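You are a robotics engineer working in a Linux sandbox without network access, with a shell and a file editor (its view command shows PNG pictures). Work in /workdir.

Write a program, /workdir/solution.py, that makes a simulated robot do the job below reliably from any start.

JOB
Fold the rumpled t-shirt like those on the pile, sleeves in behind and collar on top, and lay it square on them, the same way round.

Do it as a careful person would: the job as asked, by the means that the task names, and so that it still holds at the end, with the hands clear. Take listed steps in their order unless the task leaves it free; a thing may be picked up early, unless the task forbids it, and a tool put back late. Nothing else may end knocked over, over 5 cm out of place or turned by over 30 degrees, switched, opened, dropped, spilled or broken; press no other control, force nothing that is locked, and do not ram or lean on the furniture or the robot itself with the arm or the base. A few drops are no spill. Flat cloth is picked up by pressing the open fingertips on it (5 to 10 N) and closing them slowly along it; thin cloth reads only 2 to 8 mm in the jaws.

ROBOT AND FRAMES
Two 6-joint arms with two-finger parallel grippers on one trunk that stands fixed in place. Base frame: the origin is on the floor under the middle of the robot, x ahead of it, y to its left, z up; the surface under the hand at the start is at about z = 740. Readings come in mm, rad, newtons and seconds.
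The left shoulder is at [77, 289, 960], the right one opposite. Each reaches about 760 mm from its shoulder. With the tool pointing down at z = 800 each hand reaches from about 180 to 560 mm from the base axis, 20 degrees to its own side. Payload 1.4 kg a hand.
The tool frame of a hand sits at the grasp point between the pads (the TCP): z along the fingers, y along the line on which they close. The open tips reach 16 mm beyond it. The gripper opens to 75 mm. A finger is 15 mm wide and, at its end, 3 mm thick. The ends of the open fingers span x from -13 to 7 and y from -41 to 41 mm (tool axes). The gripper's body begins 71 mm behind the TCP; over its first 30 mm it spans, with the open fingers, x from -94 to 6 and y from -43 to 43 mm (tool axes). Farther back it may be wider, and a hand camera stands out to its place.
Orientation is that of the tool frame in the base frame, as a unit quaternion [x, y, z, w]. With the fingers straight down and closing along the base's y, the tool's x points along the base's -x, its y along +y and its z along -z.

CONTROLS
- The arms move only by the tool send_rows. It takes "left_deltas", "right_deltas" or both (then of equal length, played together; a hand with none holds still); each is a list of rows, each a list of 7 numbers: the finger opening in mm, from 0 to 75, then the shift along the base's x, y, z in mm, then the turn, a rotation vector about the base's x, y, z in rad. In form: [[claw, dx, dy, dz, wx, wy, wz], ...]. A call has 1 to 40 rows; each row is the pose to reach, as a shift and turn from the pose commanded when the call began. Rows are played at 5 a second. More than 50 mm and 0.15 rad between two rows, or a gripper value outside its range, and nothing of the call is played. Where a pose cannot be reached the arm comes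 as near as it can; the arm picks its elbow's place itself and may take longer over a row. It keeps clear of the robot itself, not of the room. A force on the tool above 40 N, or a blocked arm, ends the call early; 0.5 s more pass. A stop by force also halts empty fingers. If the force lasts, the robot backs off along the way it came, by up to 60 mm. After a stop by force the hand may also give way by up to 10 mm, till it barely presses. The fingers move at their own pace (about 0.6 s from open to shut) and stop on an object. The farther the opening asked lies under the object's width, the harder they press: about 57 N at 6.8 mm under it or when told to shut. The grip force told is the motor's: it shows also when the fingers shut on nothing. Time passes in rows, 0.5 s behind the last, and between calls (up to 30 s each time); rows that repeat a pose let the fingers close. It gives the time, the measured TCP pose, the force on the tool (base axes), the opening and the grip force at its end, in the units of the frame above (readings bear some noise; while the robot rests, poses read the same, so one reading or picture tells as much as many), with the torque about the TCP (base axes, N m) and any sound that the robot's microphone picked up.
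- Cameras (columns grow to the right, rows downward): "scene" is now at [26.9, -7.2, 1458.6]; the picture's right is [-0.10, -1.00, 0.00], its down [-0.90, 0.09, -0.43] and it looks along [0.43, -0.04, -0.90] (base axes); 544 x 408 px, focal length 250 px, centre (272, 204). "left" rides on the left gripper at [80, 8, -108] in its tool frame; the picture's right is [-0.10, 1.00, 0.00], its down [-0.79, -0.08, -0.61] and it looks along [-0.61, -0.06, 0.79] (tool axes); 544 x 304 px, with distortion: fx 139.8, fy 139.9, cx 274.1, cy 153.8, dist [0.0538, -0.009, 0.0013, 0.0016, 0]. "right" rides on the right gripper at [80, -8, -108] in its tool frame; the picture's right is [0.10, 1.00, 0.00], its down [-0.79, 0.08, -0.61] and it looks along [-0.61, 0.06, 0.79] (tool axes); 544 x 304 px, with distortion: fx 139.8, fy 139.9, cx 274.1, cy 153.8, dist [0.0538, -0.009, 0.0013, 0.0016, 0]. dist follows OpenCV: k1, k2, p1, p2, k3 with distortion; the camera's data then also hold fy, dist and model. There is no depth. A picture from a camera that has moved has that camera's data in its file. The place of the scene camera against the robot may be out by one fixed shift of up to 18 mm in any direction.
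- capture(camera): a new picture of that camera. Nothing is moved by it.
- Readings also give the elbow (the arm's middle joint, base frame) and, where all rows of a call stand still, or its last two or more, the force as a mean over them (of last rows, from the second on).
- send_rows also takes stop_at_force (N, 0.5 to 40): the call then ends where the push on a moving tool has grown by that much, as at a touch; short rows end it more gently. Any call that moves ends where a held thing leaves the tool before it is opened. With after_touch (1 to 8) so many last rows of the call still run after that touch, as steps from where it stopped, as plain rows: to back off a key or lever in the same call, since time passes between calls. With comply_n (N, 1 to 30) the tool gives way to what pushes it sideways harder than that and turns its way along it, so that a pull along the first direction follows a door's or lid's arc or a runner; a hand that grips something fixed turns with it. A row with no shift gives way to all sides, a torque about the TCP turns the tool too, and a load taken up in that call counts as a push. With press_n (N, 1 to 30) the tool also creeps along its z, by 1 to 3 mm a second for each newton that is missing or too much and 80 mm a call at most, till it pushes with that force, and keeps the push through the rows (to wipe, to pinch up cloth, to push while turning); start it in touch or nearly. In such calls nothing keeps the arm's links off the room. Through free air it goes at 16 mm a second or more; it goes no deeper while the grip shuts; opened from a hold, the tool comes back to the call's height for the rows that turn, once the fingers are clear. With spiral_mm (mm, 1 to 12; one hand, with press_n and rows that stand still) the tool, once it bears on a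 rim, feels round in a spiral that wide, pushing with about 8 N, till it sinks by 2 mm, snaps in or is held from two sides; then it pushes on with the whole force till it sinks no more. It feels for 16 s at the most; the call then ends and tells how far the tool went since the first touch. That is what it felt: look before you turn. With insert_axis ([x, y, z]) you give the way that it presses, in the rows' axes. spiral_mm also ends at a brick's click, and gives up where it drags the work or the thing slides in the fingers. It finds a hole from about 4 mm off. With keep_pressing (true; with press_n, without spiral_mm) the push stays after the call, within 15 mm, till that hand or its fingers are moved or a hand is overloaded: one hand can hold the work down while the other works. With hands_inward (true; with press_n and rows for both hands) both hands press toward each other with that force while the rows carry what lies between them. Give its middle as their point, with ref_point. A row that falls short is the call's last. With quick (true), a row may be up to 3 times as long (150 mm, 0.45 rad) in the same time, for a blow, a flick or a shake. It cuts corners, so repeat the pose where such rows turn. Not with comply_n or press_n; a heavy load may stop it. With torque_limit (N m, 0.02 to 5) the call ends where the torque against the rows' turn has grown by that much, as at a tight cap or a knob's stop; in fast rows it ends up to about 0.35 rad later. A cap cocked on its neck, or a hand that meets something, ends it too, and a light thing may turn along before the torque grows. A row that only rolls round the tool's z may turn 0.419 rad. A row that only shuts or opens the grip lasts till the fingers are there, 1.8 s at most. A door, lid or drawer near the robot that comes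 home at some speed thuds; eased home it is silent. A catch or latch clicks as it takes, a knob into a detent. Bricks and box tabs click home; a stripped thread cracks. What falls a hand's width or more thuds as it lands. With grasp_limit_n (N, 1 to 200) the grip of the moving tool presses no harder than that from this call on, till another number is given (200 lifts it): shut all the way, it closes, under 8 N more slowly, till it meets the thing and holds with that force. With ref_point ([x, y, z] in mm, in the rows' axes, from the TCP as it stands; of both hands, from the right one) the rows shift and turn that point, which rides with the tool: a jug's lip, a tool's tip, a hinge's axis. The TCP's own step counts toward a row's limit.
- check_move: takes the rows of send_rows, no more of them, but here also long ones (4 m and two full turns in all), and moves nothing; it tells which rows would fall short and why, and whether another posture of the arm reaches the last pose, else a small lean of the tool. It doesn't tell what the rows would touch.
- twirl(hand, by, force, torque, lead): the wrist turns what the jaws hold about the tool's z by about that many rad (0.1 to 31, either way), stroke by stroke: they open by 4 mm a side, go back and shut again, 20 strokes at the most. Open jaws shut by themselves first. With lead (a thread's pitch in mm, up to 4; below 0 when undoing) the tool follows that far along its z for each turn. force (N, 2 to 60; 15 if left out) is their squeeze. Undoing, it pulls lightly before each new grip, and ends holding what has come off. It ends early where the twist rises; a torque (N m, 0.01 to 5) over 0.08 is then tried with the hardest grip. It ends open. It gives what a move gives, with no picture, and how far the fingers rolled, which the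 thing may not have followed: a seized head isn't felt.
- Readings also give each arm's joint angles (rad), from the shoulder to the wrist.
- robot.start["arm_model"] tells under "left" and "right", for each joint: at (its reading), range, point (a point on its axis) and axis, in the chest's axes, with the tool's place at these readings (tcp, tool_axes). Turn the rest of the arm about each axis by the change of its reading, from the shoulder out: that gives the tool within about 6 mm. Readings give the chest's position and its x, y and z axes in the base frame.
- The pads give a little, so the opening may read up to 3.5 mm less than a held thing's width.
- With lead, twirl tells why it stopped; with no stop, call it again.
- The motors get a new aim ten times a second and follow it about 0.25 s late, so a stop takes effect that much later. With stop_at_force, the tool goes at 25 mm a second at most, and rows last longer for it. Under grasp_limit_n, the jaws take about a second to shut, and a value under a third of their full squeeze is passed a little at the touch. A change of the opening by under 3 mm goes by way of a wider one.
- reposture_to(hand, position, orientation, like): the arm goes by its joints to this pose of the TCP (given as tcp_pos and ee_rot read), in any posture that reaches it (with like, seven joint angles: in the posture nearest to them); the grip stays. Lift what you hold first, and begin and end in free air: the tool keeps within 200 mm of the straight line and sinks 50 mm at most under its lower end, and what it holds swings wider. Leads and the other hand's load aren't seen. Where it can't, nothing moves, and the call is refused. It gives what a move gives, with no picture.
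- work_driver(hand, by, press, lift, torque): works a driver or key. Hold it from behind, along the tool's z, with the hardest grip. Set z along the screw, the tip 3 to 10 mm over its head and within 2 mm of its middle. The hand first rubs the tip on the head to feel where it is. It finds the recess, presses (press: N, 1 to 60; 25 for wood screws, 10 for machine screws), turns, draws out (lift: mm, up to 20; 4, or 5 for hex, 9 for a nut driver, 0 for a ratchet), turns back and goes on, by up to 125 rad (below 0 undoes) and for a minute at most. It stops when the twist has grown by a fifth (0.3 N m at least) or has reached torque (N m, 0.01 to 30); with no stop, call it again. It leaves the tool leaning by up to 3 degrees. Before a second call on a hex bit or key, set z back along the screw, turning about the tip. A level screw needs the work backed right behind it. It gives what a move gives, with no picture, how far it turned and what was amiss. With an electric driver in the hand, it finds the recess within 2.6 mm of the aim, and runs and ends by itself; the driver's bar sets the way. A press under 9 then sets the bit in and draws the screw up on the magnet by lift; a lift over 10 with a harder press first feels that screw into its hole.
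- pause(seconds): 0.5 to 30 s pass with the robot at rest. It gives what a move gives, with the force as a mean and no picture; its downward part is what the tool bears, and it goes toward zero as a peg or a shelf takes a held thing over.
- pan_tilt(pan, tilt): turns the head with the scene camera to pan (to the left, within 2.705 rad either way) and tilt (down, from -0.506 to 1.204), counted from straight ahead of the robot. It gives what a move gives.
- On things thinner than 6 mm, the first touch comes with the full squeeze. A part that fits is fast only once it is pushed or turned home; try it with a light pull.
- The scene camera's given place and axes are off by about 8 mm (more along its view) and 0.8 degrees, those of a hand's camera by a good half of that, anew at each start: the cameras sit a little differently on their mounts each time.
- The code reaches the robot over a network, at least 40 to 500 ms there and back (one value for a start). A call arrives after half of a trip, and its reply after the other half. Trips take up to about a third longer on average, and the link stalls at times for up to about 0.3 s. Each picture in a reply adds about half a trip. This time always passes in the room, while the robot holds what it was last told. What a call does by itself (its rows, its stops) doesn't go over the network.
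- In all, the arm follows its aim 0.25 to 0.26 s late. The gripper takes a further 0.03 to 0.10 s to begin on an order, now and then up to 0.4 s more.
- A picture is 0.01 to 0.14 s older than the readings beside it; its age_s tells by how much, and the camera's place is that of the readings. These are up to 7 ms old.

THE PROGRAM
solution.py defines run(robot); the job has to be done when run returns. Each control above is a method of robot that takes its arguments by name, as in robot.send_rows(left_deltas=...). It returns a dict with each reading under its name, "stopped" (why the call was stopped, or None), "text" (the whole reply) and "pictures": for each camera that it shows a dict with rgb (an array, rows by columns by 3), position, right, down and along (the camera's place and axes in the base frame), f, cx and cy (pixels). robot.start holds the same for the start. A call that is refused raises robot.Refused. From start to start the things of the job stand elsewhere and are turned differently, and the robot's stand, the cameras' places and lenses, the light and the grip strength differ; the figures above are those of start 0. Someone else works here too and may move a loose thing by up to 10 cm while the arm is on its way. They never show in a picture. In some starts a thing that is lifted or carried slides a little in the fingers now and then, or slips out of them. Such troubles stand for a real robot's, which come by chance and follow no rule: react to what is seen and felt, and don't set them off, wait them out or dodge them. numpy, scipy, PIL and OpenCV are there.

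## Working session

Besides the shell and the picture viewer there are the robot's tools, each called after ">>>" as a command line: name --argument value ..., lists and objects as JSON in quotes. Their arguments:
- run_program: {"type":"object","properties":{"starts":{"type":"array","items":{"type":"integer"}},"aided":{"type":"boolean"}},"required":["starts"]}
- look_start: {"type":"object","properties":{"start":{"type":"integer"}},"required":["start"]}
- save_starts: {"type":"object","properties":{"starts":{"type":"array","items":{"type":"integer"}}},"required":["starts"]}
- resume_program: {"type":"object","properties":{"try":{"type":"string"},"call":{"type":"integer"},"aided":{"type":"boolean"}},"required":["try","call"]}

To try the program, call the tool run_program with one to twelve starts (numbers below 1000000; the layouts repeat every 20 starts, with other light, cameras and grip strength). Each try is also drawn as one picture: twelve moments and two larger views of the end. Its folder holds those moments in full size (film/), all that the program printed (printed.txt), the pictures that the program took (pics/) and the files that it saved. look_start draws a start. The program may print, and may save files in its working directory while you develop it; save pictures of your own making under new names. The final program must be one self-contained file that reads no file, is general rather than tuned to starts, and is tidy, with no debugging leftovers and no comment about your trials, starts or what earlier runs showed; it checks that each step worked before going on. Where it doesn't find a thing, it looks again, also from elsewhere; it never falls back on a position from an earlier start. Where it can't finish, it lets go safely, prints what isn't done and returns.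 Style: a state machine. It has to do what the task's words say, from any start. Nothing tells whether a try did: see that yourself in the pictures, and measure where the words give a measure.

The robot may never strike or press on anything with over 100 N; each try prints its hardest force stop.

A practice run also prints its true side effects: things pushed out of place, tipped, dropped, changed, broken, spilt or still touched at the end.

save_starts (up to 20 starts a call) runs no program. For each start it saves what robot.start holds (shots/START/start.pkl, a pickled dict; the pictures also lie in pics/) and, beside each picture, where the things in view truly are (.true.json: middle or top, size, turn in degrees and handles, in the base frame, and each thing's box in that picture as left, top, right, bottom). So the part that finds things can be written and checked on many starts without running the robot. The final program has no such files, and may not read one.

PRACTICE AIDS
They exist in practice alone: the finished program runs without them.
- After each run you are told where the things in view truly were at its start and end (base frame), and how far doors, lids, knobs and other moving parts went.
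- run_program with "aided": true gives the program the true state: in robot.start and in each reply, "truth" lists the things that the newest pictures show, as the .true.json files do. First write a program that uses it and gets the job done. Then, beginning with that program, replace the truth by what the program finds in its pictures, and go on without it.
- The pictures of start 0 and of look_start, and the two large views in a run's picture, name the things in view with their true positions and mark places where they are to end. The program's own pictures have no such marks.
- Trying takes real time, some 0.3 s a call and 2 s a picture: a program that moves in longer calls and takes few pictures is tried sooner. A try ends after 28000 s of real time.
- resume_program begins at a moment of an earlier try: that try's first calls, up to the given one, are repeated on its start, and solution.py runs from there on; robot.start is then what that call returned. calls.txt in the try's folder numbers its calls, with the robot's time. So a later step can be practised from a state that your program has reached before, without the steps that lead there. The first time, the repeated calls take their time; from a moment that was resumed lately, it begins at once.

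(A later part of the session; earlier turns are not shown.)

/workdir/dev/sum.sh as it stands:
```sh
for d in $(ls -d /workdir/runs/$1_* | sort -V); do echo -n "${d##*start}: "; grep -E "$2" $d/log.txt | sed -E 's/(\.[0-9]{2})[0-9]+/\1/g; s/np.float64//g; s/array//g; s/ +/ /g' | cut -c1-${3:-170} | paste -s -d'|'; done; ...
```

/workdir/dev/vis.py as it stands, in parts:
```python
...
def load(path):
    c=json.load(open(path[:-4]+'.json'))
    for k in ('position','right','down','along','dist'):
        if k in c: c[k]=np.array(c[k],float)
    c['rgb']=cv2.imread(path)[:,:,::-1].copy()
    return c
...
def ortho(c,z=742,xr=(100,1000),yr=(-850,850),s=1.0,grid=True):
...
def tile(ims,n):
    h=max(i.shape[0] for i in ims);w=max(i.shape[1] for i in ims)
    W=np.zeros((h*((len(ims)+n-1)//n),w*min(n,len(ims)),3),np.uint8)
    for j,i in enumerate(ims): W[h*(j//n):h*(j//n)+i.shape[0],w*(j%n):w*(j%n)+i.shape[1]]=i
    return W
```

```bash
cd /workdir && sh dev/sum.sh 018 "^halved|^waist" 230;  sh dev/sum.sh 018 "PACKET|FINAL|STACK" 130; cat dev/last.py
```

```text
0: waist [246.6 -11. ] 0.02 2.7 {'left': 232.0, 'right': 215.0}|halved [431.3 282. ] -1.25 stray 1.3 print 136 tips [338.6 346.2] seams [236.0, 232.0] sh 339.0
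1: waist [236.5 -3. ] 0.03 1.1 {'left': 230.0, 'right': 242.0}|halved [451.3 298.9] -1.23 stray 2.0 print 114 tips [355.8 358.7] seams [253.0, 258.0] sh 357.0
3: waist [259.1 6. ] 0.03 2.9 {'left': 182.0, 'right': 238.0}|halved [434.3 312.8] -1.27 stray 0.6 print 130 tips [325.5 335.1] seams [210.0, 242.0] sh 333.0
6: waist [275.4 10. ] 0.02 1.4 {'left': 227.0, 'right': 210.0}|halved [436.7 289.4] -1.19 stray 0.9 print 115 tips [348.8 347.5] seams [253.0, 236.0] sh 340.0
7: waist [259.6 9. ] 0.07 1.6 {'left': 224.0, 'right': 252.0}|halved [438.3 299.7] -1.22 stray 0.3 print 133 tips [330.9 338.7] seams [274.0, 240.0] sh 336.0
8: waist [253.7 28. ] -0.04 1.6 {'left': 213.0, 'right': 211.0}|halved [407.2 311.3] -1.25 stray 0.5 print 116 tips [345.5 357.6] seams [243.0, 207.0] sh 342.0
9: waist [274.5 89. ] 0.01 1.4 {'left': 175.0, 'right': 248.0}|halved [426.4 315.2] -1.31 stray 1.0 print 153 tips [361.5 359.7] seams [227.0, 230.0] sh 335.0
10: waist [275.9 89. ] 0.05 1.0 {'left': 222.0, 'right': 264.0}|halved [459.1 306.7] -1.21 stray 0.7 print 128 tips [323.7 332.3] seams [240.0, 253.0] sh 334.0
11: waist [257.3 11. ] 0.04 0.6 {'left': 212.0, 'right': 241.0}|halved [434.2 324.2] -1.28 stray 0.6 print 122 tips [349.9 352.4] seams [262.0, 238.0] sh 352.0
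14: waist [262.3 -2. ] 0.03 2.0 {'left': 218.0, 'right': 233.0}|halved [448.5 299.1] -1.24 stray 0.5 print 132 tips [332. 332.6] seams [245.0, 239.0] sh 331.0
16: waist [245.4 -14. ] -0.0 1.5 {'left': 230.0, 'right': 239.0}|halved [461.3 290. ] -1.2 stray 0.4 print 133 tips [324.9 330.3] seams [261.0, 255.0] sh 330.0
17: waist [261.3 -13. ] 0.03 2.5 {'left': 222.0, 'right': 240.0}|halved [440.7 280. ] -1.25 stray 1.1 print 111 tips [316.2 330.4] seams [261.0, 238.0] sh 330.0
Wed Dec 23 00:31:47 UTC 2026
0: PACKET None|PACKET None|PACKET None|FINAL Packet(shift=([-16.5, 1.1]), far=([10.7, -0.3]), beyond=11.42, creases=6.35)|STACK [ 626.7 -426.4] -0.53 327 297 home [ 512.6 -551.9] -0.05|STACK [ 611.4 -538.8] 0.08 325 311 home [ 512.6 -551.9] -0.05|STACK [ 617. -570.7] 0.12 326 315 home [ 512.6 -551.9] -0.05|STACK [ 624.1 -604.2] 0.16 326 323 home [ 512.6 -551.9] -0.05|STACK [ 633.4 -634.7] 0.23 326 327 home [ 512.6 -551.9] -0.05
1: 
3: 
6: 
7: PACKET Packet(shift=([ -7.8, -62.2]), far=([-143. , -8.3]), beyond=25.07, creases=5.71)|PACKET None|PACKET None|FINAL Packet(shift=([-44.4, 33.7]), far=([21. , 9.3]), beyond=40.44, creases=10.72)|STACK [ 542.1 -334.4] -1.04 354 292 home [ 509.8 -490.5] -0.13|STACK [ 602. -379.] -0.6 348 286 home [ 509.8 -490.5] -0.13|STACK [ 604.6 -380.3] -0.59 346 285 home [ 509.8 -490.5] -0.13|STACK [ 607. -381.7] -0.57 346 285 home [ 509.8 -490.5] -0.13|STACK [ 610.1 -383.3] -0.54 345 285 home [ 509.8 -490.5] -0.13
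8: 
9: 
10: PACKET Packet(shift=([-67.6, 22.9]), far=([-143. , -1.7]), beyond=59.69, creases=16.29)|PACKET Packet(shift=([-64.4, -1.9]), far=([-143. , 0.7]), beyond=69.55, creases=10.06)|PACKET Packet(shift=([-42.4, -1.1]), far=([-88.7, 6.3]), beyond=20.82, creases=7.90)|FINAL Packet(shift=([-48.5, -0.3]), far=([20.3, 6. ]), beyond=20.79, creases=11.04)
11: 
14: PACKET None|PACKET None|PACKET None|FINAL Packet(shift=([ 4.6, -29.7]), far=([4.3, 4. ]), beyond=20.51, creases=12.64)|STACK [ 615.8 -449.9] -0.57 325 308 home [ 475.9 -566.1] 0.01|STACK [ 595.4 -560.1] 0.1 328 306 home [ 475.9 -566.1] 0.01|STACK [ 599. -591.7] 0.12 329 313 home [ 475.9 -566.1] 0.01|STACK [ 605.7 -622.8] 0.17 330 313 home [ 475.9 -566.1] 0.01|STACK [ 614.7 -652.7] 0.23 332 314 home [ 475.9 -566.1] 0.01
16: 
17: 
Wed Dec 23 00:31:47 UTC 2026
import sys;sys.path.insert(0,'/workdir/dev')
from vis import *
import argparse
ap=argparse.ArgumentParser();ap.add_argument('run');ap.add_argument('-i',default='-1');ap.add_argument('-n',type=int,default=3);ap.add_argument('-s',type=float,default=0.45);ap.add_argument('-r',default='100,950,-450,650');ap.add_argument('-z',type=float,default=742);ap.add_argument('-c',default='scene');ap.add_argument('--raw',action='store_true');ap.add_argument('-k',default='')
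a=ap.parse_args();r=list(map(int,a.r.split(',')));ims=[]
for d in sorted(sum([glob.glob(f'/workdir/runs/{x}_*') for x in a.run.split(',')],[]),key=lambda p:(os.path.basename(p)[:3],int(p.split('start')[-1].split('_')[0]))):
    if a.k and d.split('start')[-1] not in a.k.split(','): continue
    ps=sorted(glob.glob(d+f'/pics/*_{a.c}.png'))
    for i in a.i.split(','):
        try: p=ps[int(i)]
        except IndexError: ims.append(np.zeros((9,9,3),np.uint8));continue
        im=cv2.resize(cv2.imread(p),None,fx=a.s,fy=a.s,interpolation=cv2.INTER_AREA) if a.raw else ortho(load(p),z=a.z,xr=r[:2],yr=r[2:],s=a.s)
        cv2.putText(im,os.path.basename(d)+' '+os.path.basename(p)[:3],(30,im.shape[0]-5),0,0.5,(0,255,255));ims.append(im)
cv2.imwrite('/workdir/view/a.png',tile(ims,a.n))
```

```bash
cd /workdir && ls runs/018_start0/pics | grep png | tr '\n' ' '; echo; sed -n '/^halved/,$p' runs/018_start0/log.txt | cut -c1-200; python3 dev/last.py 018 -i=6 -n 4 -r 150,850,-250,450 -s 0.5
```

```text
000_left.png 000_right.png 000_scene.png 003_scene.png 004_left.png 005_right.png 007_scene.png 008_left.png 009_right.png 020_left.png 021_right.png 025_scene.png 027_scene.png 028_left.png 029_right.png 044_scene.png 052_scene.png 058_scene.png 064_scene.png 066_scene.png 067_left.png 068_right.png 073_scene.png 074_left.png 075_right.png 080_scene.png 082_scene.png 085_scene.png 087_scene.png 090_scene.png 092_scene.png 093_left.png 094_right.png 096_left.png 097_right.png 100_scene.png 107_scene.png 114_scene.png 121_scene.png 128_scene.png 134_scene.png 
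halved [431.3 282. ] -1.25 stray 1.3 print 136 tips [338.6 346.2] seams [236.0, 232.0] sh 339.0
  truth [[727, 66, 742], [304, -49, 746], [349, 4, 768], [625, 326, 741]] neck [543, 43, 746] top 814.0
  PILE [([528, -326, 769], -64.0), ([525, -333, 749], -67.0)]
  moved 0.0
  reg l [ -6.1 -10.2] [-1.4 -6. ] 0.99
  reg r [ -5.2 -14.9] [  7.  -33.1] 0.84
  CAMLOW left 772 [318.8 219.9 742. ]
press l [318 219 742] err [-3 -1  2] F [-3  2 22] open 50.2 0.1
press r [406   4 742] err [-19  -2   5] F [-1 -4 16] open 74.8 0.1
  CAMLOW left 772 [318.8 219.9 742. ]
closed l [322 215 745] err [0 0 0] F [-2  2 12] open 6.8 5.6
closed r [393  11 747] err [0 0 0] F [ 2  0 11] open 6.5 40.4
up l [318 219 810] err [ 2  3 -3] F [ 0  0 -2] open 2.5 55.0
up r [406   4 810] err [ -4  -4 -11] F [ 0  1 -2] open 6.4 40.7
  truth [[714, 53, 742], [350, -53, 747], [358, 1, 794], [619, 314, 741]] neck [521, 29, 750] top 825.0
  PILE [([528, -326, 769], -64.0), ([525, -333, 749], -67.0)]
  GAP 22 [4 8 9] [376.1 237.6 990. ] [463.9  22.5 990. ]
hang l [ 391 -221 1289] err [ -2   8 -11] F [-3  4 -7] open 2.3 55.1
hang r [ 498 -433 1289] err [ -5  -2 -16] F [-3  2 -4] open 6.2 39.0
  truth [[653, -447, 787], [745, -346, 896], [708, -285, 816], [523, -335, 782]] neck [775, -351, 872] top 1016.0
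  PILE [([528, -326, 769], -64.0), ([525, -333, 749], -67.0)]
laid l [ 337 -247  805] err [0 7 0] F [-1  6  1] open 2.3 54.7
laid r [ 445 -459  805] err [-5 -7 -9] F [ 4 -2  0] open 5.9 37.6
  truth [[642, -457, 781], [516, -455, 781], [552, -374, 784], [521, -336, 780]] neck [575, -445, 787] top 826.0
  PILE [([528, -326, 769], -64.0), ([525, -333, 749], -67.0)]
PACKET None
hang l [ 391 -221 1289] err [  0   4 -16] F [ 0 -1 -3] open 2.3 53.9
hang r [ 498 -433 1289] err [ -5  -4 -16] F [2 1 3] open 5.9 37.3
  truth [[657, -435, 781], [751, -340, 882], [714, -282, 811], [506, -315, 781]] neck [785, -348, 861] top 1012.0
  PILE [([528, -326, 769], -64.0), ([525, -333, 749], -67.0)]
laid l [ 337 -247  805] err [0 8 0] F [-4  8  0] open 2.3 54.0
laid r [ 445 -459  805] err [-6 -5 -9] F [ 5 -1  1] open 5.5 35.4
  truth [[653, -438, 781], [516, -453, 781], [552, -374, 780], [503, -314, 780]] neck [575, -440, 792] top 826.0
  PILE [([528, -326, 769], -64.0), ([525, -333, 749], -67.0)]
PACKET None
hang l [ 391 -221 1289] err [  0   5 -17] F [ 0  0 -2] open 2.3 54.2
hang r [ 498 -433 1289] err [ -6  -5 -18] F [2 0 3] open 5.5 35.2
  truth [[657, -430, 781], [749, -341, 885], [712, -285, 817], [512, -322, 784]] neck [781, -350, 865] top 1016.0
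  PILE [([528, -326, 769], -64.0), ([525, -333, 749], -67.0)]
laid l [ 337 -247  805] err [-1  7 -2] F [-2  6  1] open 2.3 53.8
laid r [ 445 -459  805] err [-4 -2 -7] F [ 5 -2  3] open 4.7 56.8
  truth [[654, -432, 781], [514, -452, 781], [549, -374, 780], [508, -321, 780]] neck [578, -440, 787] top 831.0
  PILE [([528, -326, 769], -64.0), ([525, -333, 749], -67.0)]
PACKET None
  truth [[654, -432, 781], [515, -452, 781], [549, -374, 780], [508, -321, 780]] neck [580, -440, 786] top 829.0
FINAL Packet(shift=array([-16.5,   1.1]), far=array([10.7, -0.3]), beyond=11.42661714951447, creases=6.355521202087402)
STROKE fold -78 148 -> [ 625.3 -449.4] -0.55
push0 r [ 360 -152  749] err [-7 -9 -8] F [-1  0  1] open 0.0 44.0
push1 r [ 429 -401  753] err [-15  -1 -10] F [-6  2  5] open 0.0 43.4
  truth [[785, -420, 781], [687, -519, 781], [668, -436, 780], [603, -419, 780]] neck [734, -470, 786] top 829.0
STACK [ 626.7 -426.4] -0.53 327 297 home [ 512.6 -551.9] -0.05
STROKE left -114 107 -> [ 602.9 -529.4] 0.07
push0 r [ 629 -192  749] err [-8 -8 -4] F [-10  -1   9] open 0.0 43.6
push1 r [ 484 -375  753] err [ -7   1 -11] F [3 3 2] open 0.0 44.2
  truth [[745, -423, 781], [720, -560, 781], [657, -504, 780], [594, -527, 780]] neck [730, -493, 786] top 829.0
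STACK [ 611.4 -538.8] 0.08 325 311 home [ 512.6 -551.9] -0.05
STROKE left -30 15 -> [ 612.8 -553.8] 0.11
push0 r [ 573 -340  749] err [-6 -8 -5] F [-5  0  1] open 0.0 44.1
push1 r [ 574 -396  753] err [-3  0 -9] F [-5  3  0] open 0.0 43.9
  truth [[746, -448, 781], [726, -586, 781], [661, -531, 780], [599, -556, 780]] neck [733, -518, 786] top 828.0
STACK [ 617.  -570.7] 0.12 326 315 home [ 512.6 -551.9] -0.05
STROKE left -40 15 -> [ 619.  -585.6] 0.15
push0 r [ 562 -374  749] err [-8 -7 -6] F [-6  0  0] open 0.0 40.2
push1 r [ 565 -431  753] err [-4  0 -8] F [-4  3  1] open 0.0 41.0
  truth [[747, -471, 781], [733, -610, 781], [665, -558, 780], [605, -587, 780]] neck [737, -542, 786] top 828.0
STACK [ 624.1 -604.2] 0.16 326 323 home [ 512.6 -551.9] -0.05
STROKE left -54 15 -> [ 626.9 -618.9] 0.2
push0 r [ 547 -413  749] err [-6 -8 -7] F [0 0 2] open 0.0 43.7
push1 r [ 551 -471  753] err [-6  3 -9] F [7 3 3] open 0.0 43.4
  truth [[748, -491, 781], [744, -630, 781], [672, -584, 780], [614, -616, 780]] neck [743, -562, 786] top 828.0
STACK [ 633.4 -634.7] 0.23 326 327 home [ 512.6 -551.9] -0.05
```

View /workdir/view/a.png

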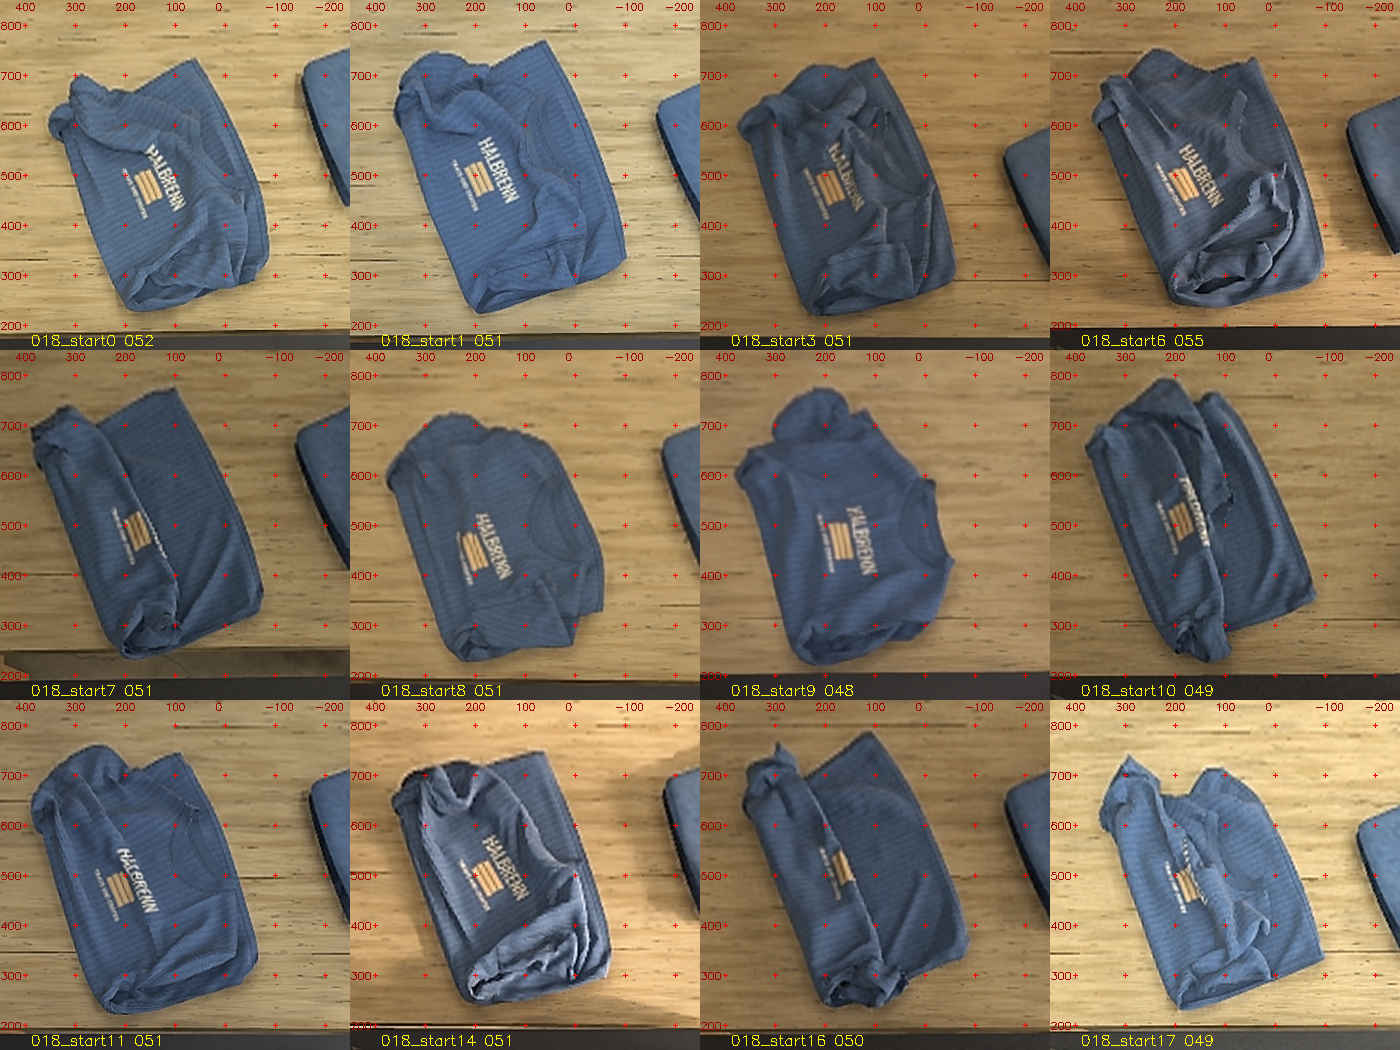

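```bash
cd /workdir && cat dev/e017.py | cut -c1-330; grep -n "def halve" -A28 dev/ops017.py | cut -c1-260
```

```text
def hem_spots(j):
    S = find_sides(j.outline); sd = S[0]; back = sd.beyond[::-1]
    way = lambda s: np.argmin(np.linalg.norm(back - s.corner, axis=1))
    other = min(S, key=lambda s: abs(way(s) - 478))
    def spot(s): return s.beyond[0] + 27 * unit(s.beyond[40] + s.beyond[-40] - 2 * s.beyond[0])
    print('hem', sd.corner, other.corner, way(other))
    return dict(zip(HANDS, sorted([spot(sd), spot(other)], key=lambda p: -p[1])))
def exit_at(j, p, d, n=500):
    v = sample(j.depth, p + np.arange(n)[:, None] * d); return int(np.argmax(v < 0))
def waist_spots(j, v, insets):
    c = j.outline[j.outline[:, 0] < j.outline[:, 0].min() + 250]; y = (c[:, 1].min() + c[:, 1].max()) / 2; x = c[:, 0].min() + 150
    P = np.array([[x - exit_at(j, np.array([x, y + t]), np.array([-1, 0.])), y + t] for t in np.linspace(-185, 185, 21)]); print('hemline', P[:, 0].round())
    m, l, _ = fit_line(P); a = -across(l); out = {}
    for h, i in zip(HANDS, insets):
        p = m + v * a; w = exit_at(j, p, SIDE[h] * l); print('waist', h, w); out[h] = p + SIDE[h] * l * (w - i)
    return out
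def fold_spots(j, c, th, far):
    a = toward(th); l = across(a); P = np.array([c + 80 * a + t * l - a * exit_at(j, c + 80 * a + t * l, -a) for t in np.linspace(-150, 150, 15)])
    m, l, st = fit_line(P); a = -across(l)
    w = np.clip(-j.pic.plan(j.pic.tint, 8) - 0.25, 0, 0.3) * (j.depth > 25); pc = (PLAN * w[..., None]).sum((0, 1)) / max(w.sum(), 1e-6)
    m = m + l * ((pc - m) @ l); q = m - 139 * l; edge = 22 + exit_at(j, q + 22 * a, a)
    print('halved', m, heading(a), st, 'print', (pc - m) @ a, w.sum(), 'seams', exit_at(j, m + 50 * a, -l), exit_at(j, m + 50 * a, l), 'edge', edge, 'len', ((j.outline - m) @ a).max())
    return q + 22 * a, q + min(far, edge - 30) * a, heading(a)
def logo(j):
    w = np.clip(-j.pic.plan(j.pic.tint, 4) - 0.7, 0, 0.3) * (j.depth > 10); print('logo', (PLAN * w[..., None]).sum((0, 1)) / max(w.sum(), 1e-6), w.sum())
def run(robot):
    k = layout(robot); j = Job(robot); v = k % 12; A = np.array
    if os.environ.get('MOCK'):
        j.dry = 1e-9; j.b.snap = lambda *a: 0; j.look(); j.spread({'left': A([670, 90.]), 'right': A([616, -295.])}, hf=440); j.look()
        j.halve({'left': A([550, 175.]), 'right': A([550, -205.])}); j.look()
        for c, y in (((450, -540), 0), ((419, -412), -0.1), ((393, -491), -0.05), ((512, -533), -0.16), ((463, -537), 0.24), ((450, -613), 0)):
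            home = Box(A(c, float), y, 372, 286); g = work_place(home); j.push(home, g); j.look(); j.drag(g, home); j.look()
            j.sides(A([325, 217.]), A([414, -30.]), -1.22, g, 39); j.look(); j.push(g, home, 75, 0.2); j.look()
        return
    try:
        robot.pan_tilt(pan=0, tilt=1.0); j.look(); home = j.true_pile()
        var = dict(span=420, hf=[440, 470][v % 2]); print('VAR', var)
        j.spread(hem_spots(j), y=max(0, j.pile.corners()[:, 1].max() + 330), **var); j.look(); logo(j)
        ins = [(53, 20), (30, 20)][v // 2 % 2]; sp = waist_spots(j, 275, ins); print('VAR', ins, sp)
        c = j.halve(sp, th=-1.27); j.look()
        spots = fold_spots(j, c, -1.27, 265); keep = j.depth
        w = work_place(home); j.push(home, w); g = j.true_pile()
        if np.linalg.norm(g.centre - w.centre) > 25: j.drag(g, w); g = j.true_pile()
        j.depth = keep
        HOW = [dict(op=o, deep=d, rows=r, press=p) for o in (75, 55) for d, r, p in ((7, 1, 0), (7, 8, 0), (13, 1, 0), (13, 8, 0), (0, 8, 6), (0, 8, 13))]
        q = spots[1] + 260 * across(toward(spots[2])); how = HOW[(v + 3) % 12]; print('TRIAL', how)
        j.pinch({'left': (q, bearing('left', q) - 0.5)}, see=False, up=45, **how); j.b.snap(); j.mv({'left': Aim(j.b.tip('left') - [0, 0, 25], axes=j.b.turn['left'])}); j.let_go(hands=['left']); j.mv({'left': Aim([330, 300, 900], -1.2)})
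        var = dict(sweep=[0, 15][v % 2], **HOW[v]); print('TRIAL', var)
        j.sides(*spots, g, 39, **var); j.true_pile()
        j.push(g, home, 75, 0.2); j.true_pile()
    except Fail as f: print('FAIL', f); j.b.snap()
62:    def halve(s, spots, th=-1.22, travel=380, yaws=(0, 0.3), end=(255, 215)):
63-        b = s.b; s.pinch({h: (spots[h], y) for h, y in zip(HANDS, yaws)})
64-        mid = (b.tip('left') + b.tip('right'))[:2] / 2; span = np.linalg.norm(b.tip('left') - b.tip('right')) - 4
65-        def W(c, a, h, lean=0, **k):
66-            n = across(toward(a)) * span / 2; L, R = at(c + n, h), at(c - n, h); yr = max(a + yaws[1], bearing('right', R) - 1.6)
67-            return {**k, 'left': Aim(L, a + yaws[0]), 'right': Aim(R, axes=tool_axes(yr, lean, 1.75)) if lean else Aim(R, yr)}
68-        e = toward(th); c = np.array(end) + across(e) * span / 2
69-        s.mv(W(mid, 0, 330, speed=200), W(c + travel * e, th, 410, speed=180), {'rows': 1})
70-        b.show('hang'); b.snap()
71-        s.mv(W(c + (travel - 10) * e, th, 360), W(c + 170 * e, th, 205, 0.4), W(c + 15 * e, th, 45, 0.6), W(c, th, 22, 0.6, speed=100), speed=190)
72-        b.show('laid'); s.let_go(out={'right': [20, -110, 85]}); s.mv({'right': Aim([300, -100, 950], -0.3)})
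73-        return c + s.off.get('right', c)
74-    def push(s, g, to, op=0, lean=0):
75-        b = s.b; ahead, side, _ = push_spot(g, to); print('arc', ahead, side, _); ahead = np.clip(ahead, -160 + op / 2, 160 - op / 2)
76-        def T(t, gap, h, **k):
77-            bx = on_arc(g, to, t); p = at(bx.point(ahead, side * (143 + gap)), h); push = bx.yaw - side * 1.57
78-            return {**k, 'right': Aim(p, axes=tool_axes(within_roll('right', p, push + math.pi), lean, push), grip=op)}
79-        s.mv(T(0, 40, 130), T(0, 40, 50), T(0, 40, 9, speed=100), *[T(t, 10 - 5 * t, 9 + 4 * t, speed=110) for t in np.linspace(0, 1, 7)]); b.show('push1', ['right'])
80-        s.mv(T(1, 30, 30), T(1, 30, 130))
81-    def drag(s, g, to):
82-        T = lambda p, h, **k: {**k, 'right': Aim(at(p, h), bearing('right', g.centre), 75)}; e = to.centre + 12 * unit(to.centre - g.centre)
83-        s.mv(T(g.centre, 130), T(g.centre, 70), T(g.centre, 34, speed=100), T(e, 34, speed=80), T(to.centre, 130))
84-    def true_pile(s):
85-        s.look(False); P = sorted(s.b.piles, key=lambda t: -t['centre'][2]); print('PILE', [(np.int_(t['centre']).tolist(), t['yaw']) for t in P])
86-        return Box(np.array(P[0]['centre'][:2], float), wrap(math.radians(P[0]['yaw'] + 90)), 372, 286)
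87-    def sides(s, fold, sh, th, g, floor, turn=365, hh=232, tight=4, e0=60, sweep=12, **how):
88-        b = s.b; s.pinch({'left': (fold, th), 'right': (sh, th)}, **how); b.snap()
89-        span = np.linalg.norm(b.tip('left') - b.tip('right')) + tight; l = across(toward(th))
90-        U = lambda e, h: {n: Aim(at(b.tip(n)[:2] + e * l, h)) for n in HANDS}
```

```bash
cd /workdir && ls runs/017_start0/pics | grep scene.png | tr '\n' ' '; python3 dev/last.py 018 -i=3 -n 4 -r 150,950,-350,450 -s 0.44
```

```text
000_scene.png 003_scene.png 005_scene.png 015_scene.png 021_scene.png 031_scene.png 037_scene.png 042_scene.png 046_scene.png 054_scene.png 066_scene.png 069_scene.png 071_scene.png 077_scene.png 082_scene.png 
```

View /workdir/view/a.png

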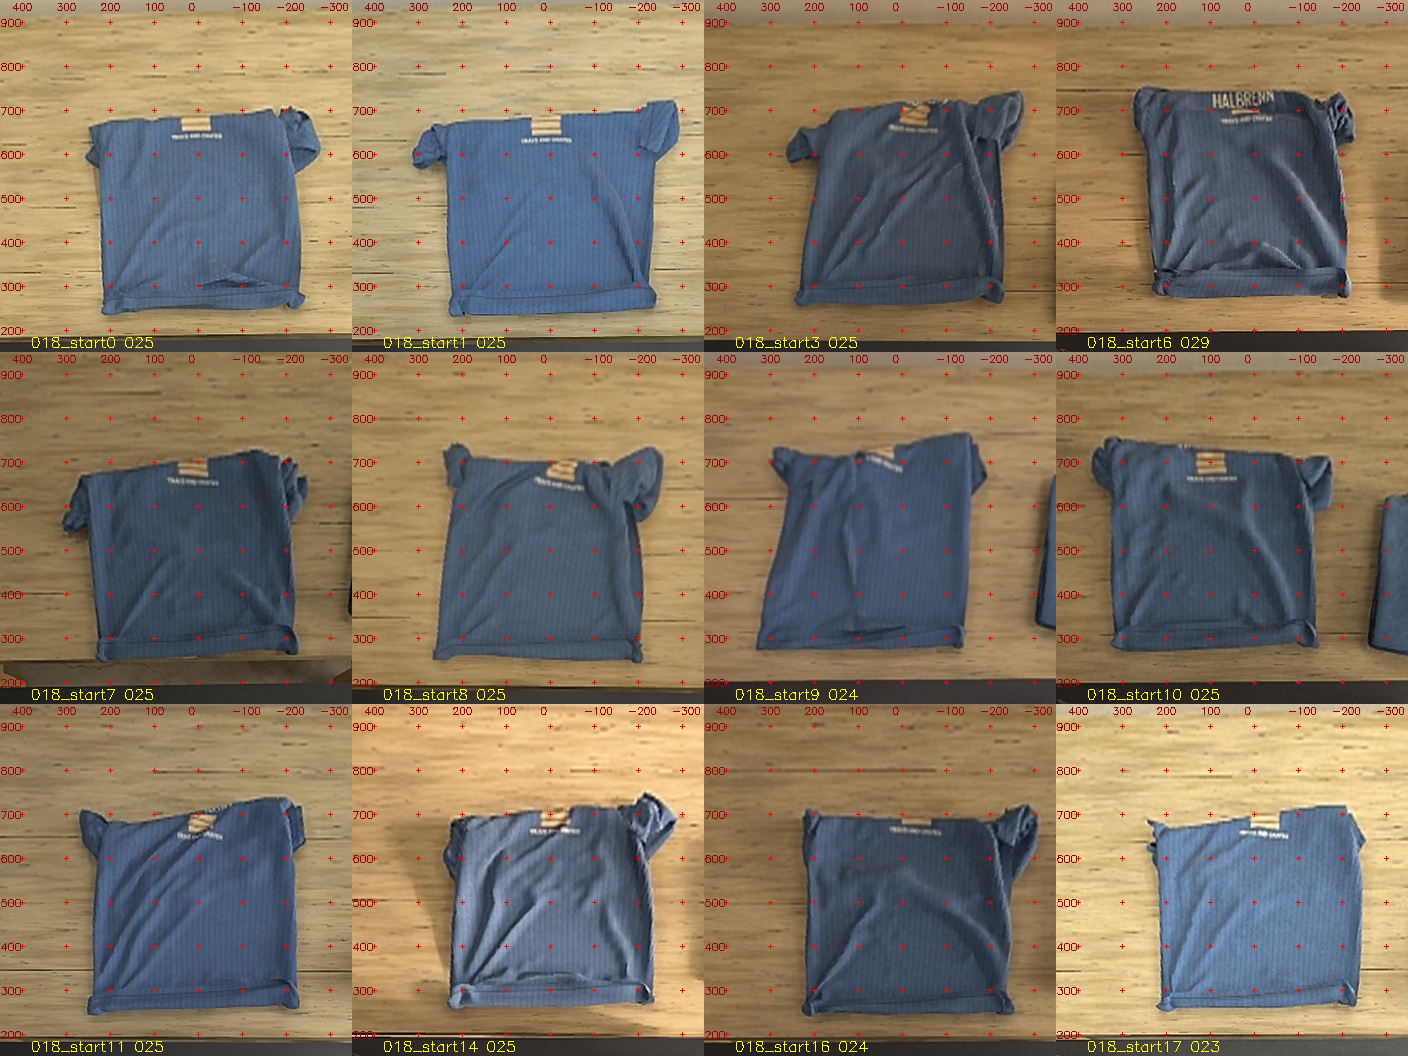

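```bash
cd /workdir && for k in 0 1 3 6 7 8 9 10 11 14 16 17; do echo -n "$k: "; sed -n '/^waist/,/^hang span/p' runs/018_start$k/log.txt | grep -E "truth|^hang [lr]|^up" | sed -E 's/ err.*open/ o/; s/ +/ /g' | paste -s -d'|'; done; echo; for k in 0 1 3 6 7 11 14 16 17; do echo -n "$k: "; grep -E "^hang [lr]" runs/017_start$k/log.txt | head -2| sed -E 's/ err.*open/ o/; s/ +/ /g' | paste -s -d'|'; done; ls runs/018_start16/film; python3 dev/last.py 017 -i=5 -n 5 -r 150,850,-250,450 -s 0.4 -k 0,1,3,6,7,11,14,16,17
```

```text
0:  truth [[267, 226, 751], [271, -214, 751], [664, -217, 741], [561, 194, 749]] neck [508, 7, 742] top 787.0|up l [571 192 775] o 3.2 37.1|up r [ 553 -173 775] o 3.9 33.9|hang l [ 720 -43 1150] o 3.2 37.2|hang r [ 369 -152 1150] o 3.4 57.2
1:  truth [[274, 231, 747], [285, -220, 742], [667, -222, 741], [595, 309, 742]] neck [504, -2, 742] top 783.0|up l [572 195 775] o 3.0 55.2|up r [ 562 -189 775] o 3.4 55.1|hang l [ 741 -30 1150] o 3.0 55.3|hang r [ 367 -146 1150] o 3.4 54.8
3:  truth [[281, 229, 744], [297, -219, 749], [705, -207, 741], [599, 256, 741]] neck [517, -61, 742] top 801.0|up l [563 154 775] o 4.0 52.3|up r [ 549 -192 775] o 3.0 52.2|hang l [ 707 -47 1150] o 3.8 52.5|hang r [ 369 -152 1150] o 3.0 51.6
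6:  truth [[324, 217, 757], [291, -221, 748], [670, -201, 741], [628, 242, 741]] neck [574, 52, 742] top 804.0|up l [577 202 775] o 3.4 57.1|up r [ 567 -163 775] o 2.7 48.1|hang l [ 716 -44 1150] o 3.4 56.8|hang r [ 369 -152 1150] o 2.4 47.9
7:  truth [[265, 220, 749], [282, -224, 749], [614, -245, 741], [532, 280, 741]] neck [492, -27, 742] top 791.0|up l [548 207 775] o 3.0 54.9|up r [ 566 -175 775] o 5.4 54.3|hang l [ 737 -38 1150] o 2.8 54.5|hang r [ 368 -152 1150] o 5.0 54.6
8:  truth [[274, 242, 746], [288, -215, 756], [691, -191, 741], [694, 209, 741]] neck [531, -71, 742] top 792.0|up l [585 172 775] o 3.0 50.3|up r [ 550 -177 775] o 3.7 58.4|hang l [ 710 -46 1150] o 3.0 50.5|hang r [ 369 -152 1150] o 3.7 58.3
9:  truth [[259, 289, 750], [293, -166, 758], [625, -154, 745], [652, 239, 741]] neck [516, -59, 742] top 784.0|up l [589 189 775] o 3.9 53.0|up r [ 551 -148 775] o 3.9 42.1|hang l [ 696 -51 1150] o 3.5 53.1|hang r [ 369 -152 1150] o 3.5 42.1
10:  truth [[289, 306, 746], [297, -150, 745], [619, -143, 741], [627, 336, 741]] neck [541, 118, 742] top 791.0|up l [553 292 775] o 3.8 58.1|up r [ 577 -104 775] o 5.9 6.4|hang l [ 746 -21 1150] o 3.8 58.4|hang r [ 365 -140 1150] o 3.8 58.4
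11:  truth [[278, 233, 742], [305, -226, 748], [611, -192, 745], [671, 229, 741]] neck [533, -63, 742] top 794.0|up l [564 179 775] o 3.0 58.4|up r [ 556 -189 775] o 3.6 58.4|hang l [ 728 -41 1150] o 3.0 57.8|hang r [ 369 -152 1150] o 3.6 58.1
14:  truth [[273, 210, 760], [291, -220, 746], [701, -225, 741], [542, 225, 741]] neck [505, -17, 742] top 799.0|up l [561 191 775] o 5.1 52.7|up r [ 552 -190 775] o 3.1 53.4|hang l [ 734 -39 1150] o 4.6 53.1|hang r [ 369 -152 1150] o 2.9 53.4
16:  truth [[264, 223, 758], [269, -231, 742], [679, -235, 741], [637, 182, 741]] neck [504, -44, 742] top 806.0|up l [574 190 775] o 7.0 8.5|up r [ 551 -207 775] o 4.8 10.1|hang l [ 750 -15 1150] o 7.0 6.8|hang r [ 363 -135 1150] o 4.8 9.5
17:  truth [[264, 213, 751], [292, -218, 751], [611, -177, 751], [618, 239, 741]] neck [514, -63, 742] top 800.0|up l [575 193 775] o 3.2 54.3|up r [ 562 -208 775] o 3.0 53.1|hang l [ 744 -25 1150] o 3.0 53.3|hang r [ 365 -142 1150] o 2.7 53.1

0: 
1: 
3: 
6: 
7: 
11: 
14: 
16: 
17: 
00_0s.png
01_9s.png
02_27s.png
03_40s.png
04_48s.png
05_74s.png
06_82s.png
07_88s.png
08_103s.png
09_109s.png
10_117s.png
11_120s.png
```

View /workdir/view/a.png

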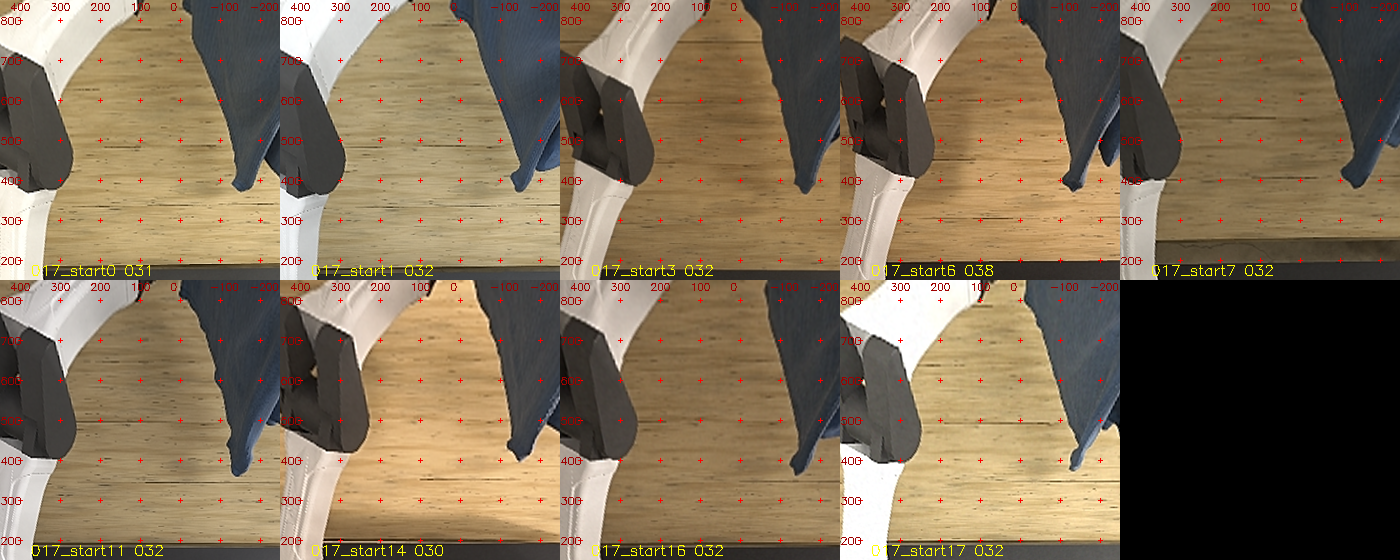

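View /workdir/runs/018_start16/film.png

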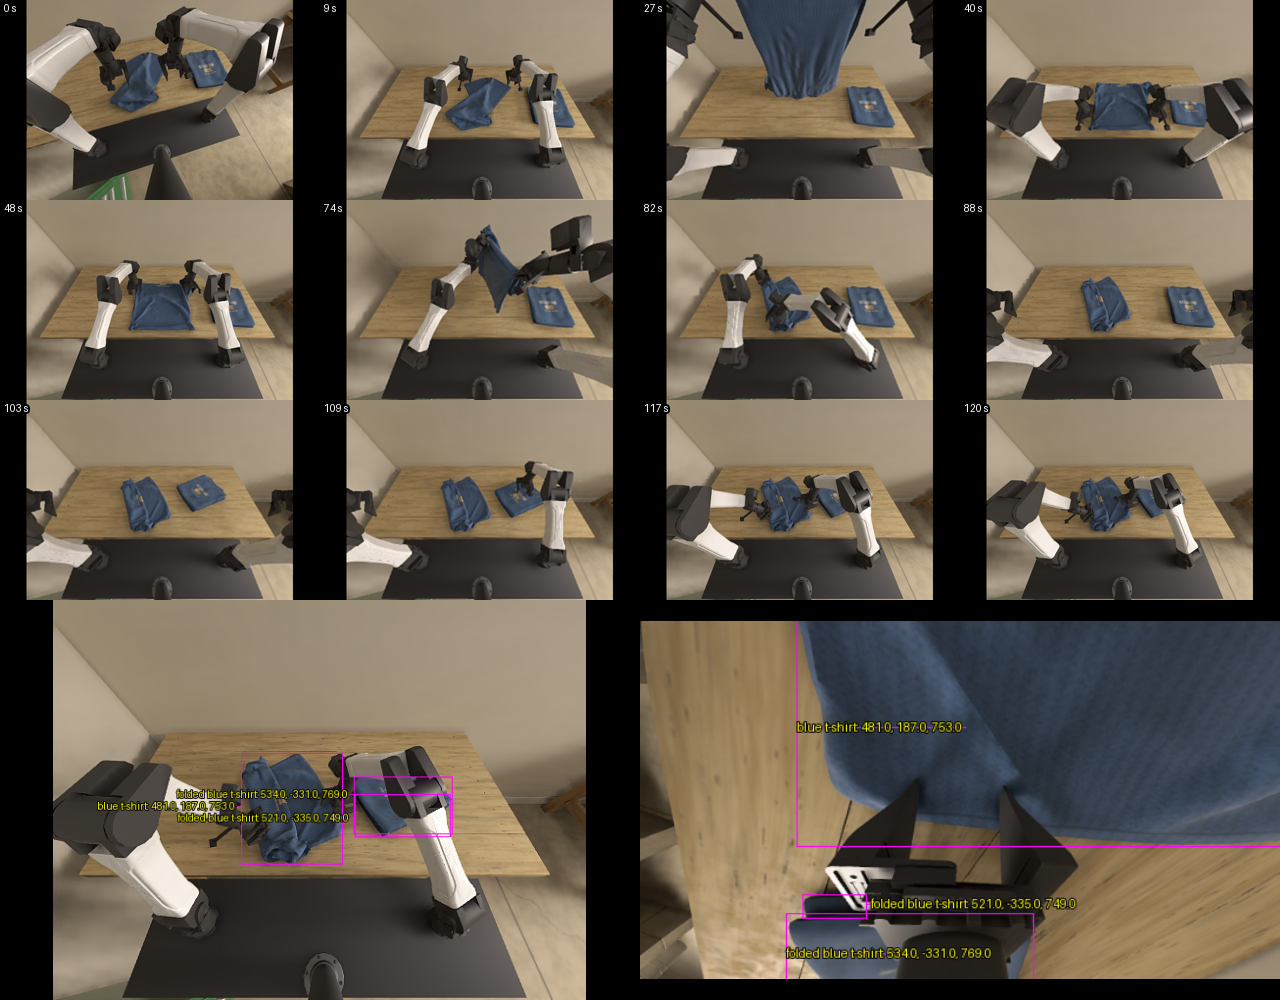

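```bash
cd /workdir && for k in 7 10 14; do ls runs/018_start$k/pics | grep scene.png | tr '\n' ' '; echo; done; python3 - <<'E'
import sys;sys.path.insert(0,'dev')
from vis import *
ims=[]
for k in (0,14):
    ps=sorted(glob.glob(f'runs/018_start{k}/pics/*_scene.png'))
    for i in (-13,-12,-11,-7,-6,-1):
        im=cv2.imread(ps[i])[60:330,150:544]; im=cv2.resize(im,None,fx=1.15,fy=1.15); cv2.putText(im,ps[i][5:],(5,15),0,0.5,(0,255,255)); ims.append(im)
cv2.imwrite('view/a.png',tile(ims,3))
E
```

```text
000_scene.png 003_scene.png 008_scene.png 025_scene.png 027_scene.png 043_scene.png 051_scene.png 057_scene.png 063_scene.png 065_scene.png 072_scene.png 079_scene.png 081_scene.png 084_scene.png 086_scene.png 089_scene.png 091_scene.png 099_scene.png 106_scene.png 113_scene.png 120_scene.png 127_scene.png 134_scene.png 
000_scene.png 003_scene.png 008_scene.png 025_scene.png 027_scene.png 043_scene.png 049_scene.png 057_scene.png 059_scene.png 066_scene.png 073_scene.png 075_scene.png 079_scene.png 081_scene.png 084_scene.png 086_scene.png 095_scene.png 101_scene.png 
000_scene.png 003_scene.png 008_scene.png 025_scene.png 027_scene.png 043_scene.png 051_scene.png 057_scene.png 063_scene.png 065_scene.png 072_scene.png 079_scene.png 081_scene.png 084_scene.png 086_scene.png 089_scene.png 091_scene.png 099_scene.png 106_scene.png 113_scene.png 120_scene.png 127_scene.png 134_scene.png 
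```

View /workdir/view/a.png

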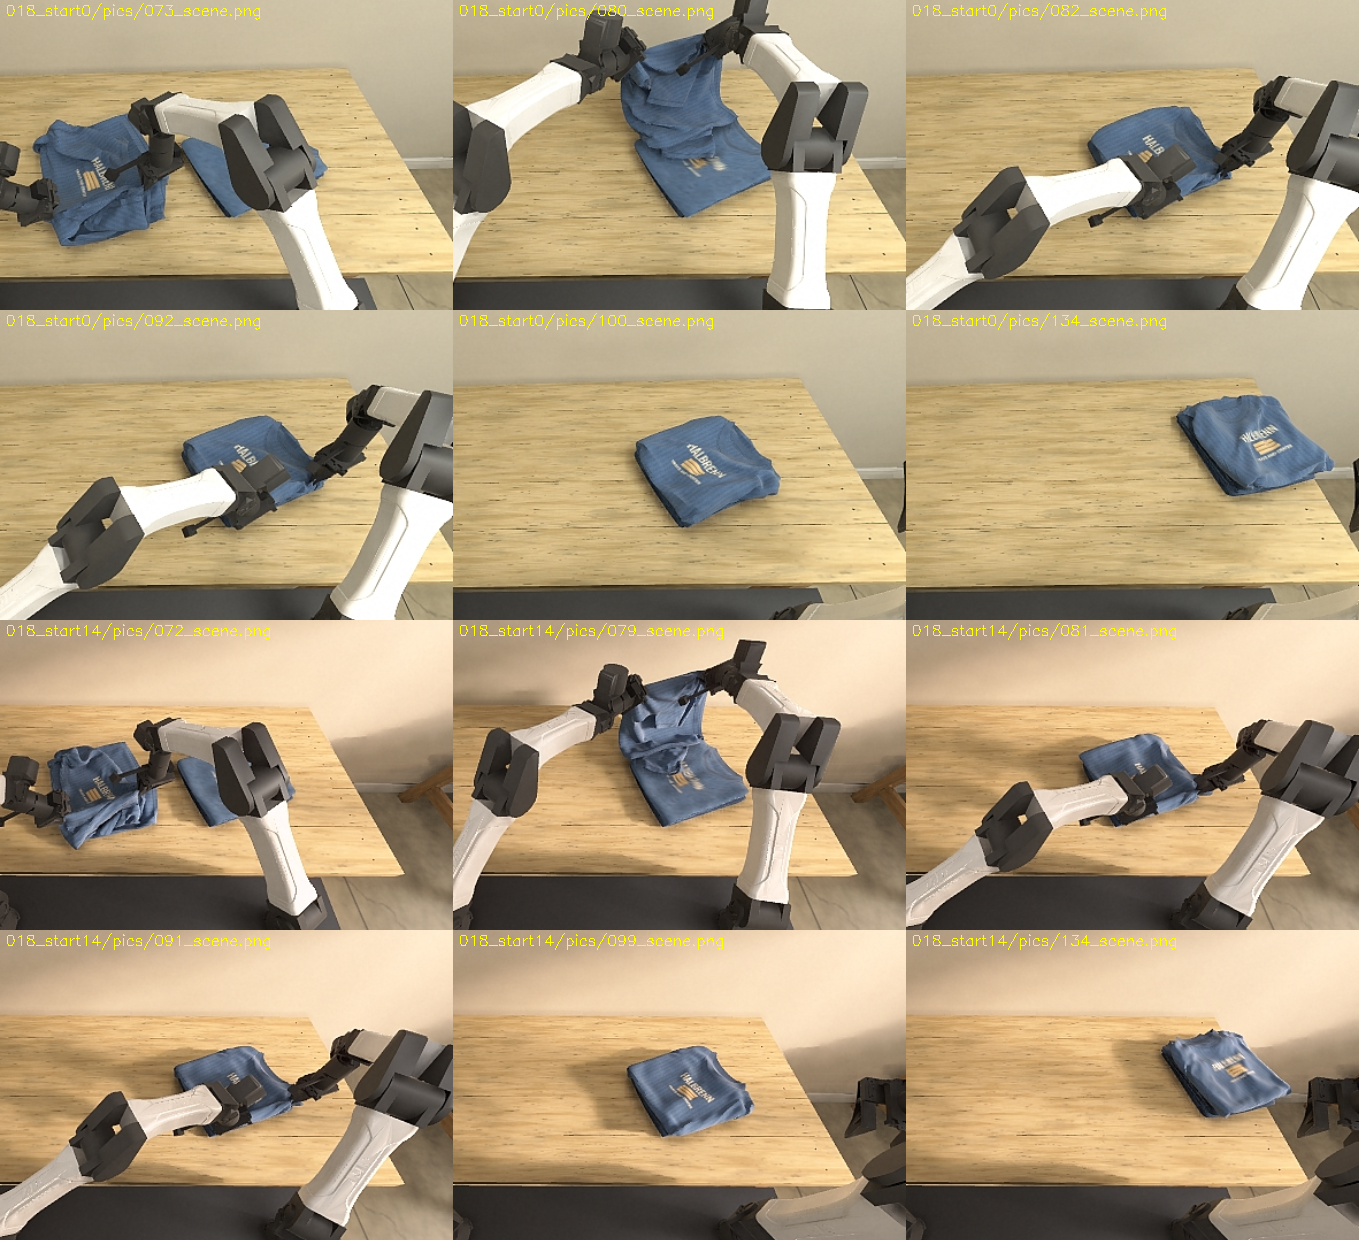

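```bash
cd /workdir && python3 - <<'E'
import sys;sys.path.insert(0,'dev')
from vis import *
ims=[]
for k,n in ((0,100),(14,99)):
    d=f'runs/018_start{k}/pics/'
    ims.append(cv2.resize(ortho(load(d+f'{n:03d}_scene.png'),z=795,xr=[270,780],yr=[-620,-80],s=0.85),(459,400)))
    for h in ('left','right'):
        ps=sorted(glob.glob(d+f'*_{h}.png')); ims.append(cv2.imread(ps[-1])[:,40:500])
    for h,i in (('right',-4),('right',-3),('left',-2)):
        ps=sorted(glob.glob(d+f'*_{h}.png')); ims.append(cv2.imread(ps[i])[:,40:500])
cv2.imwrite('view/a.png',tile(ims,3))
E
```

```text
(no output)
```

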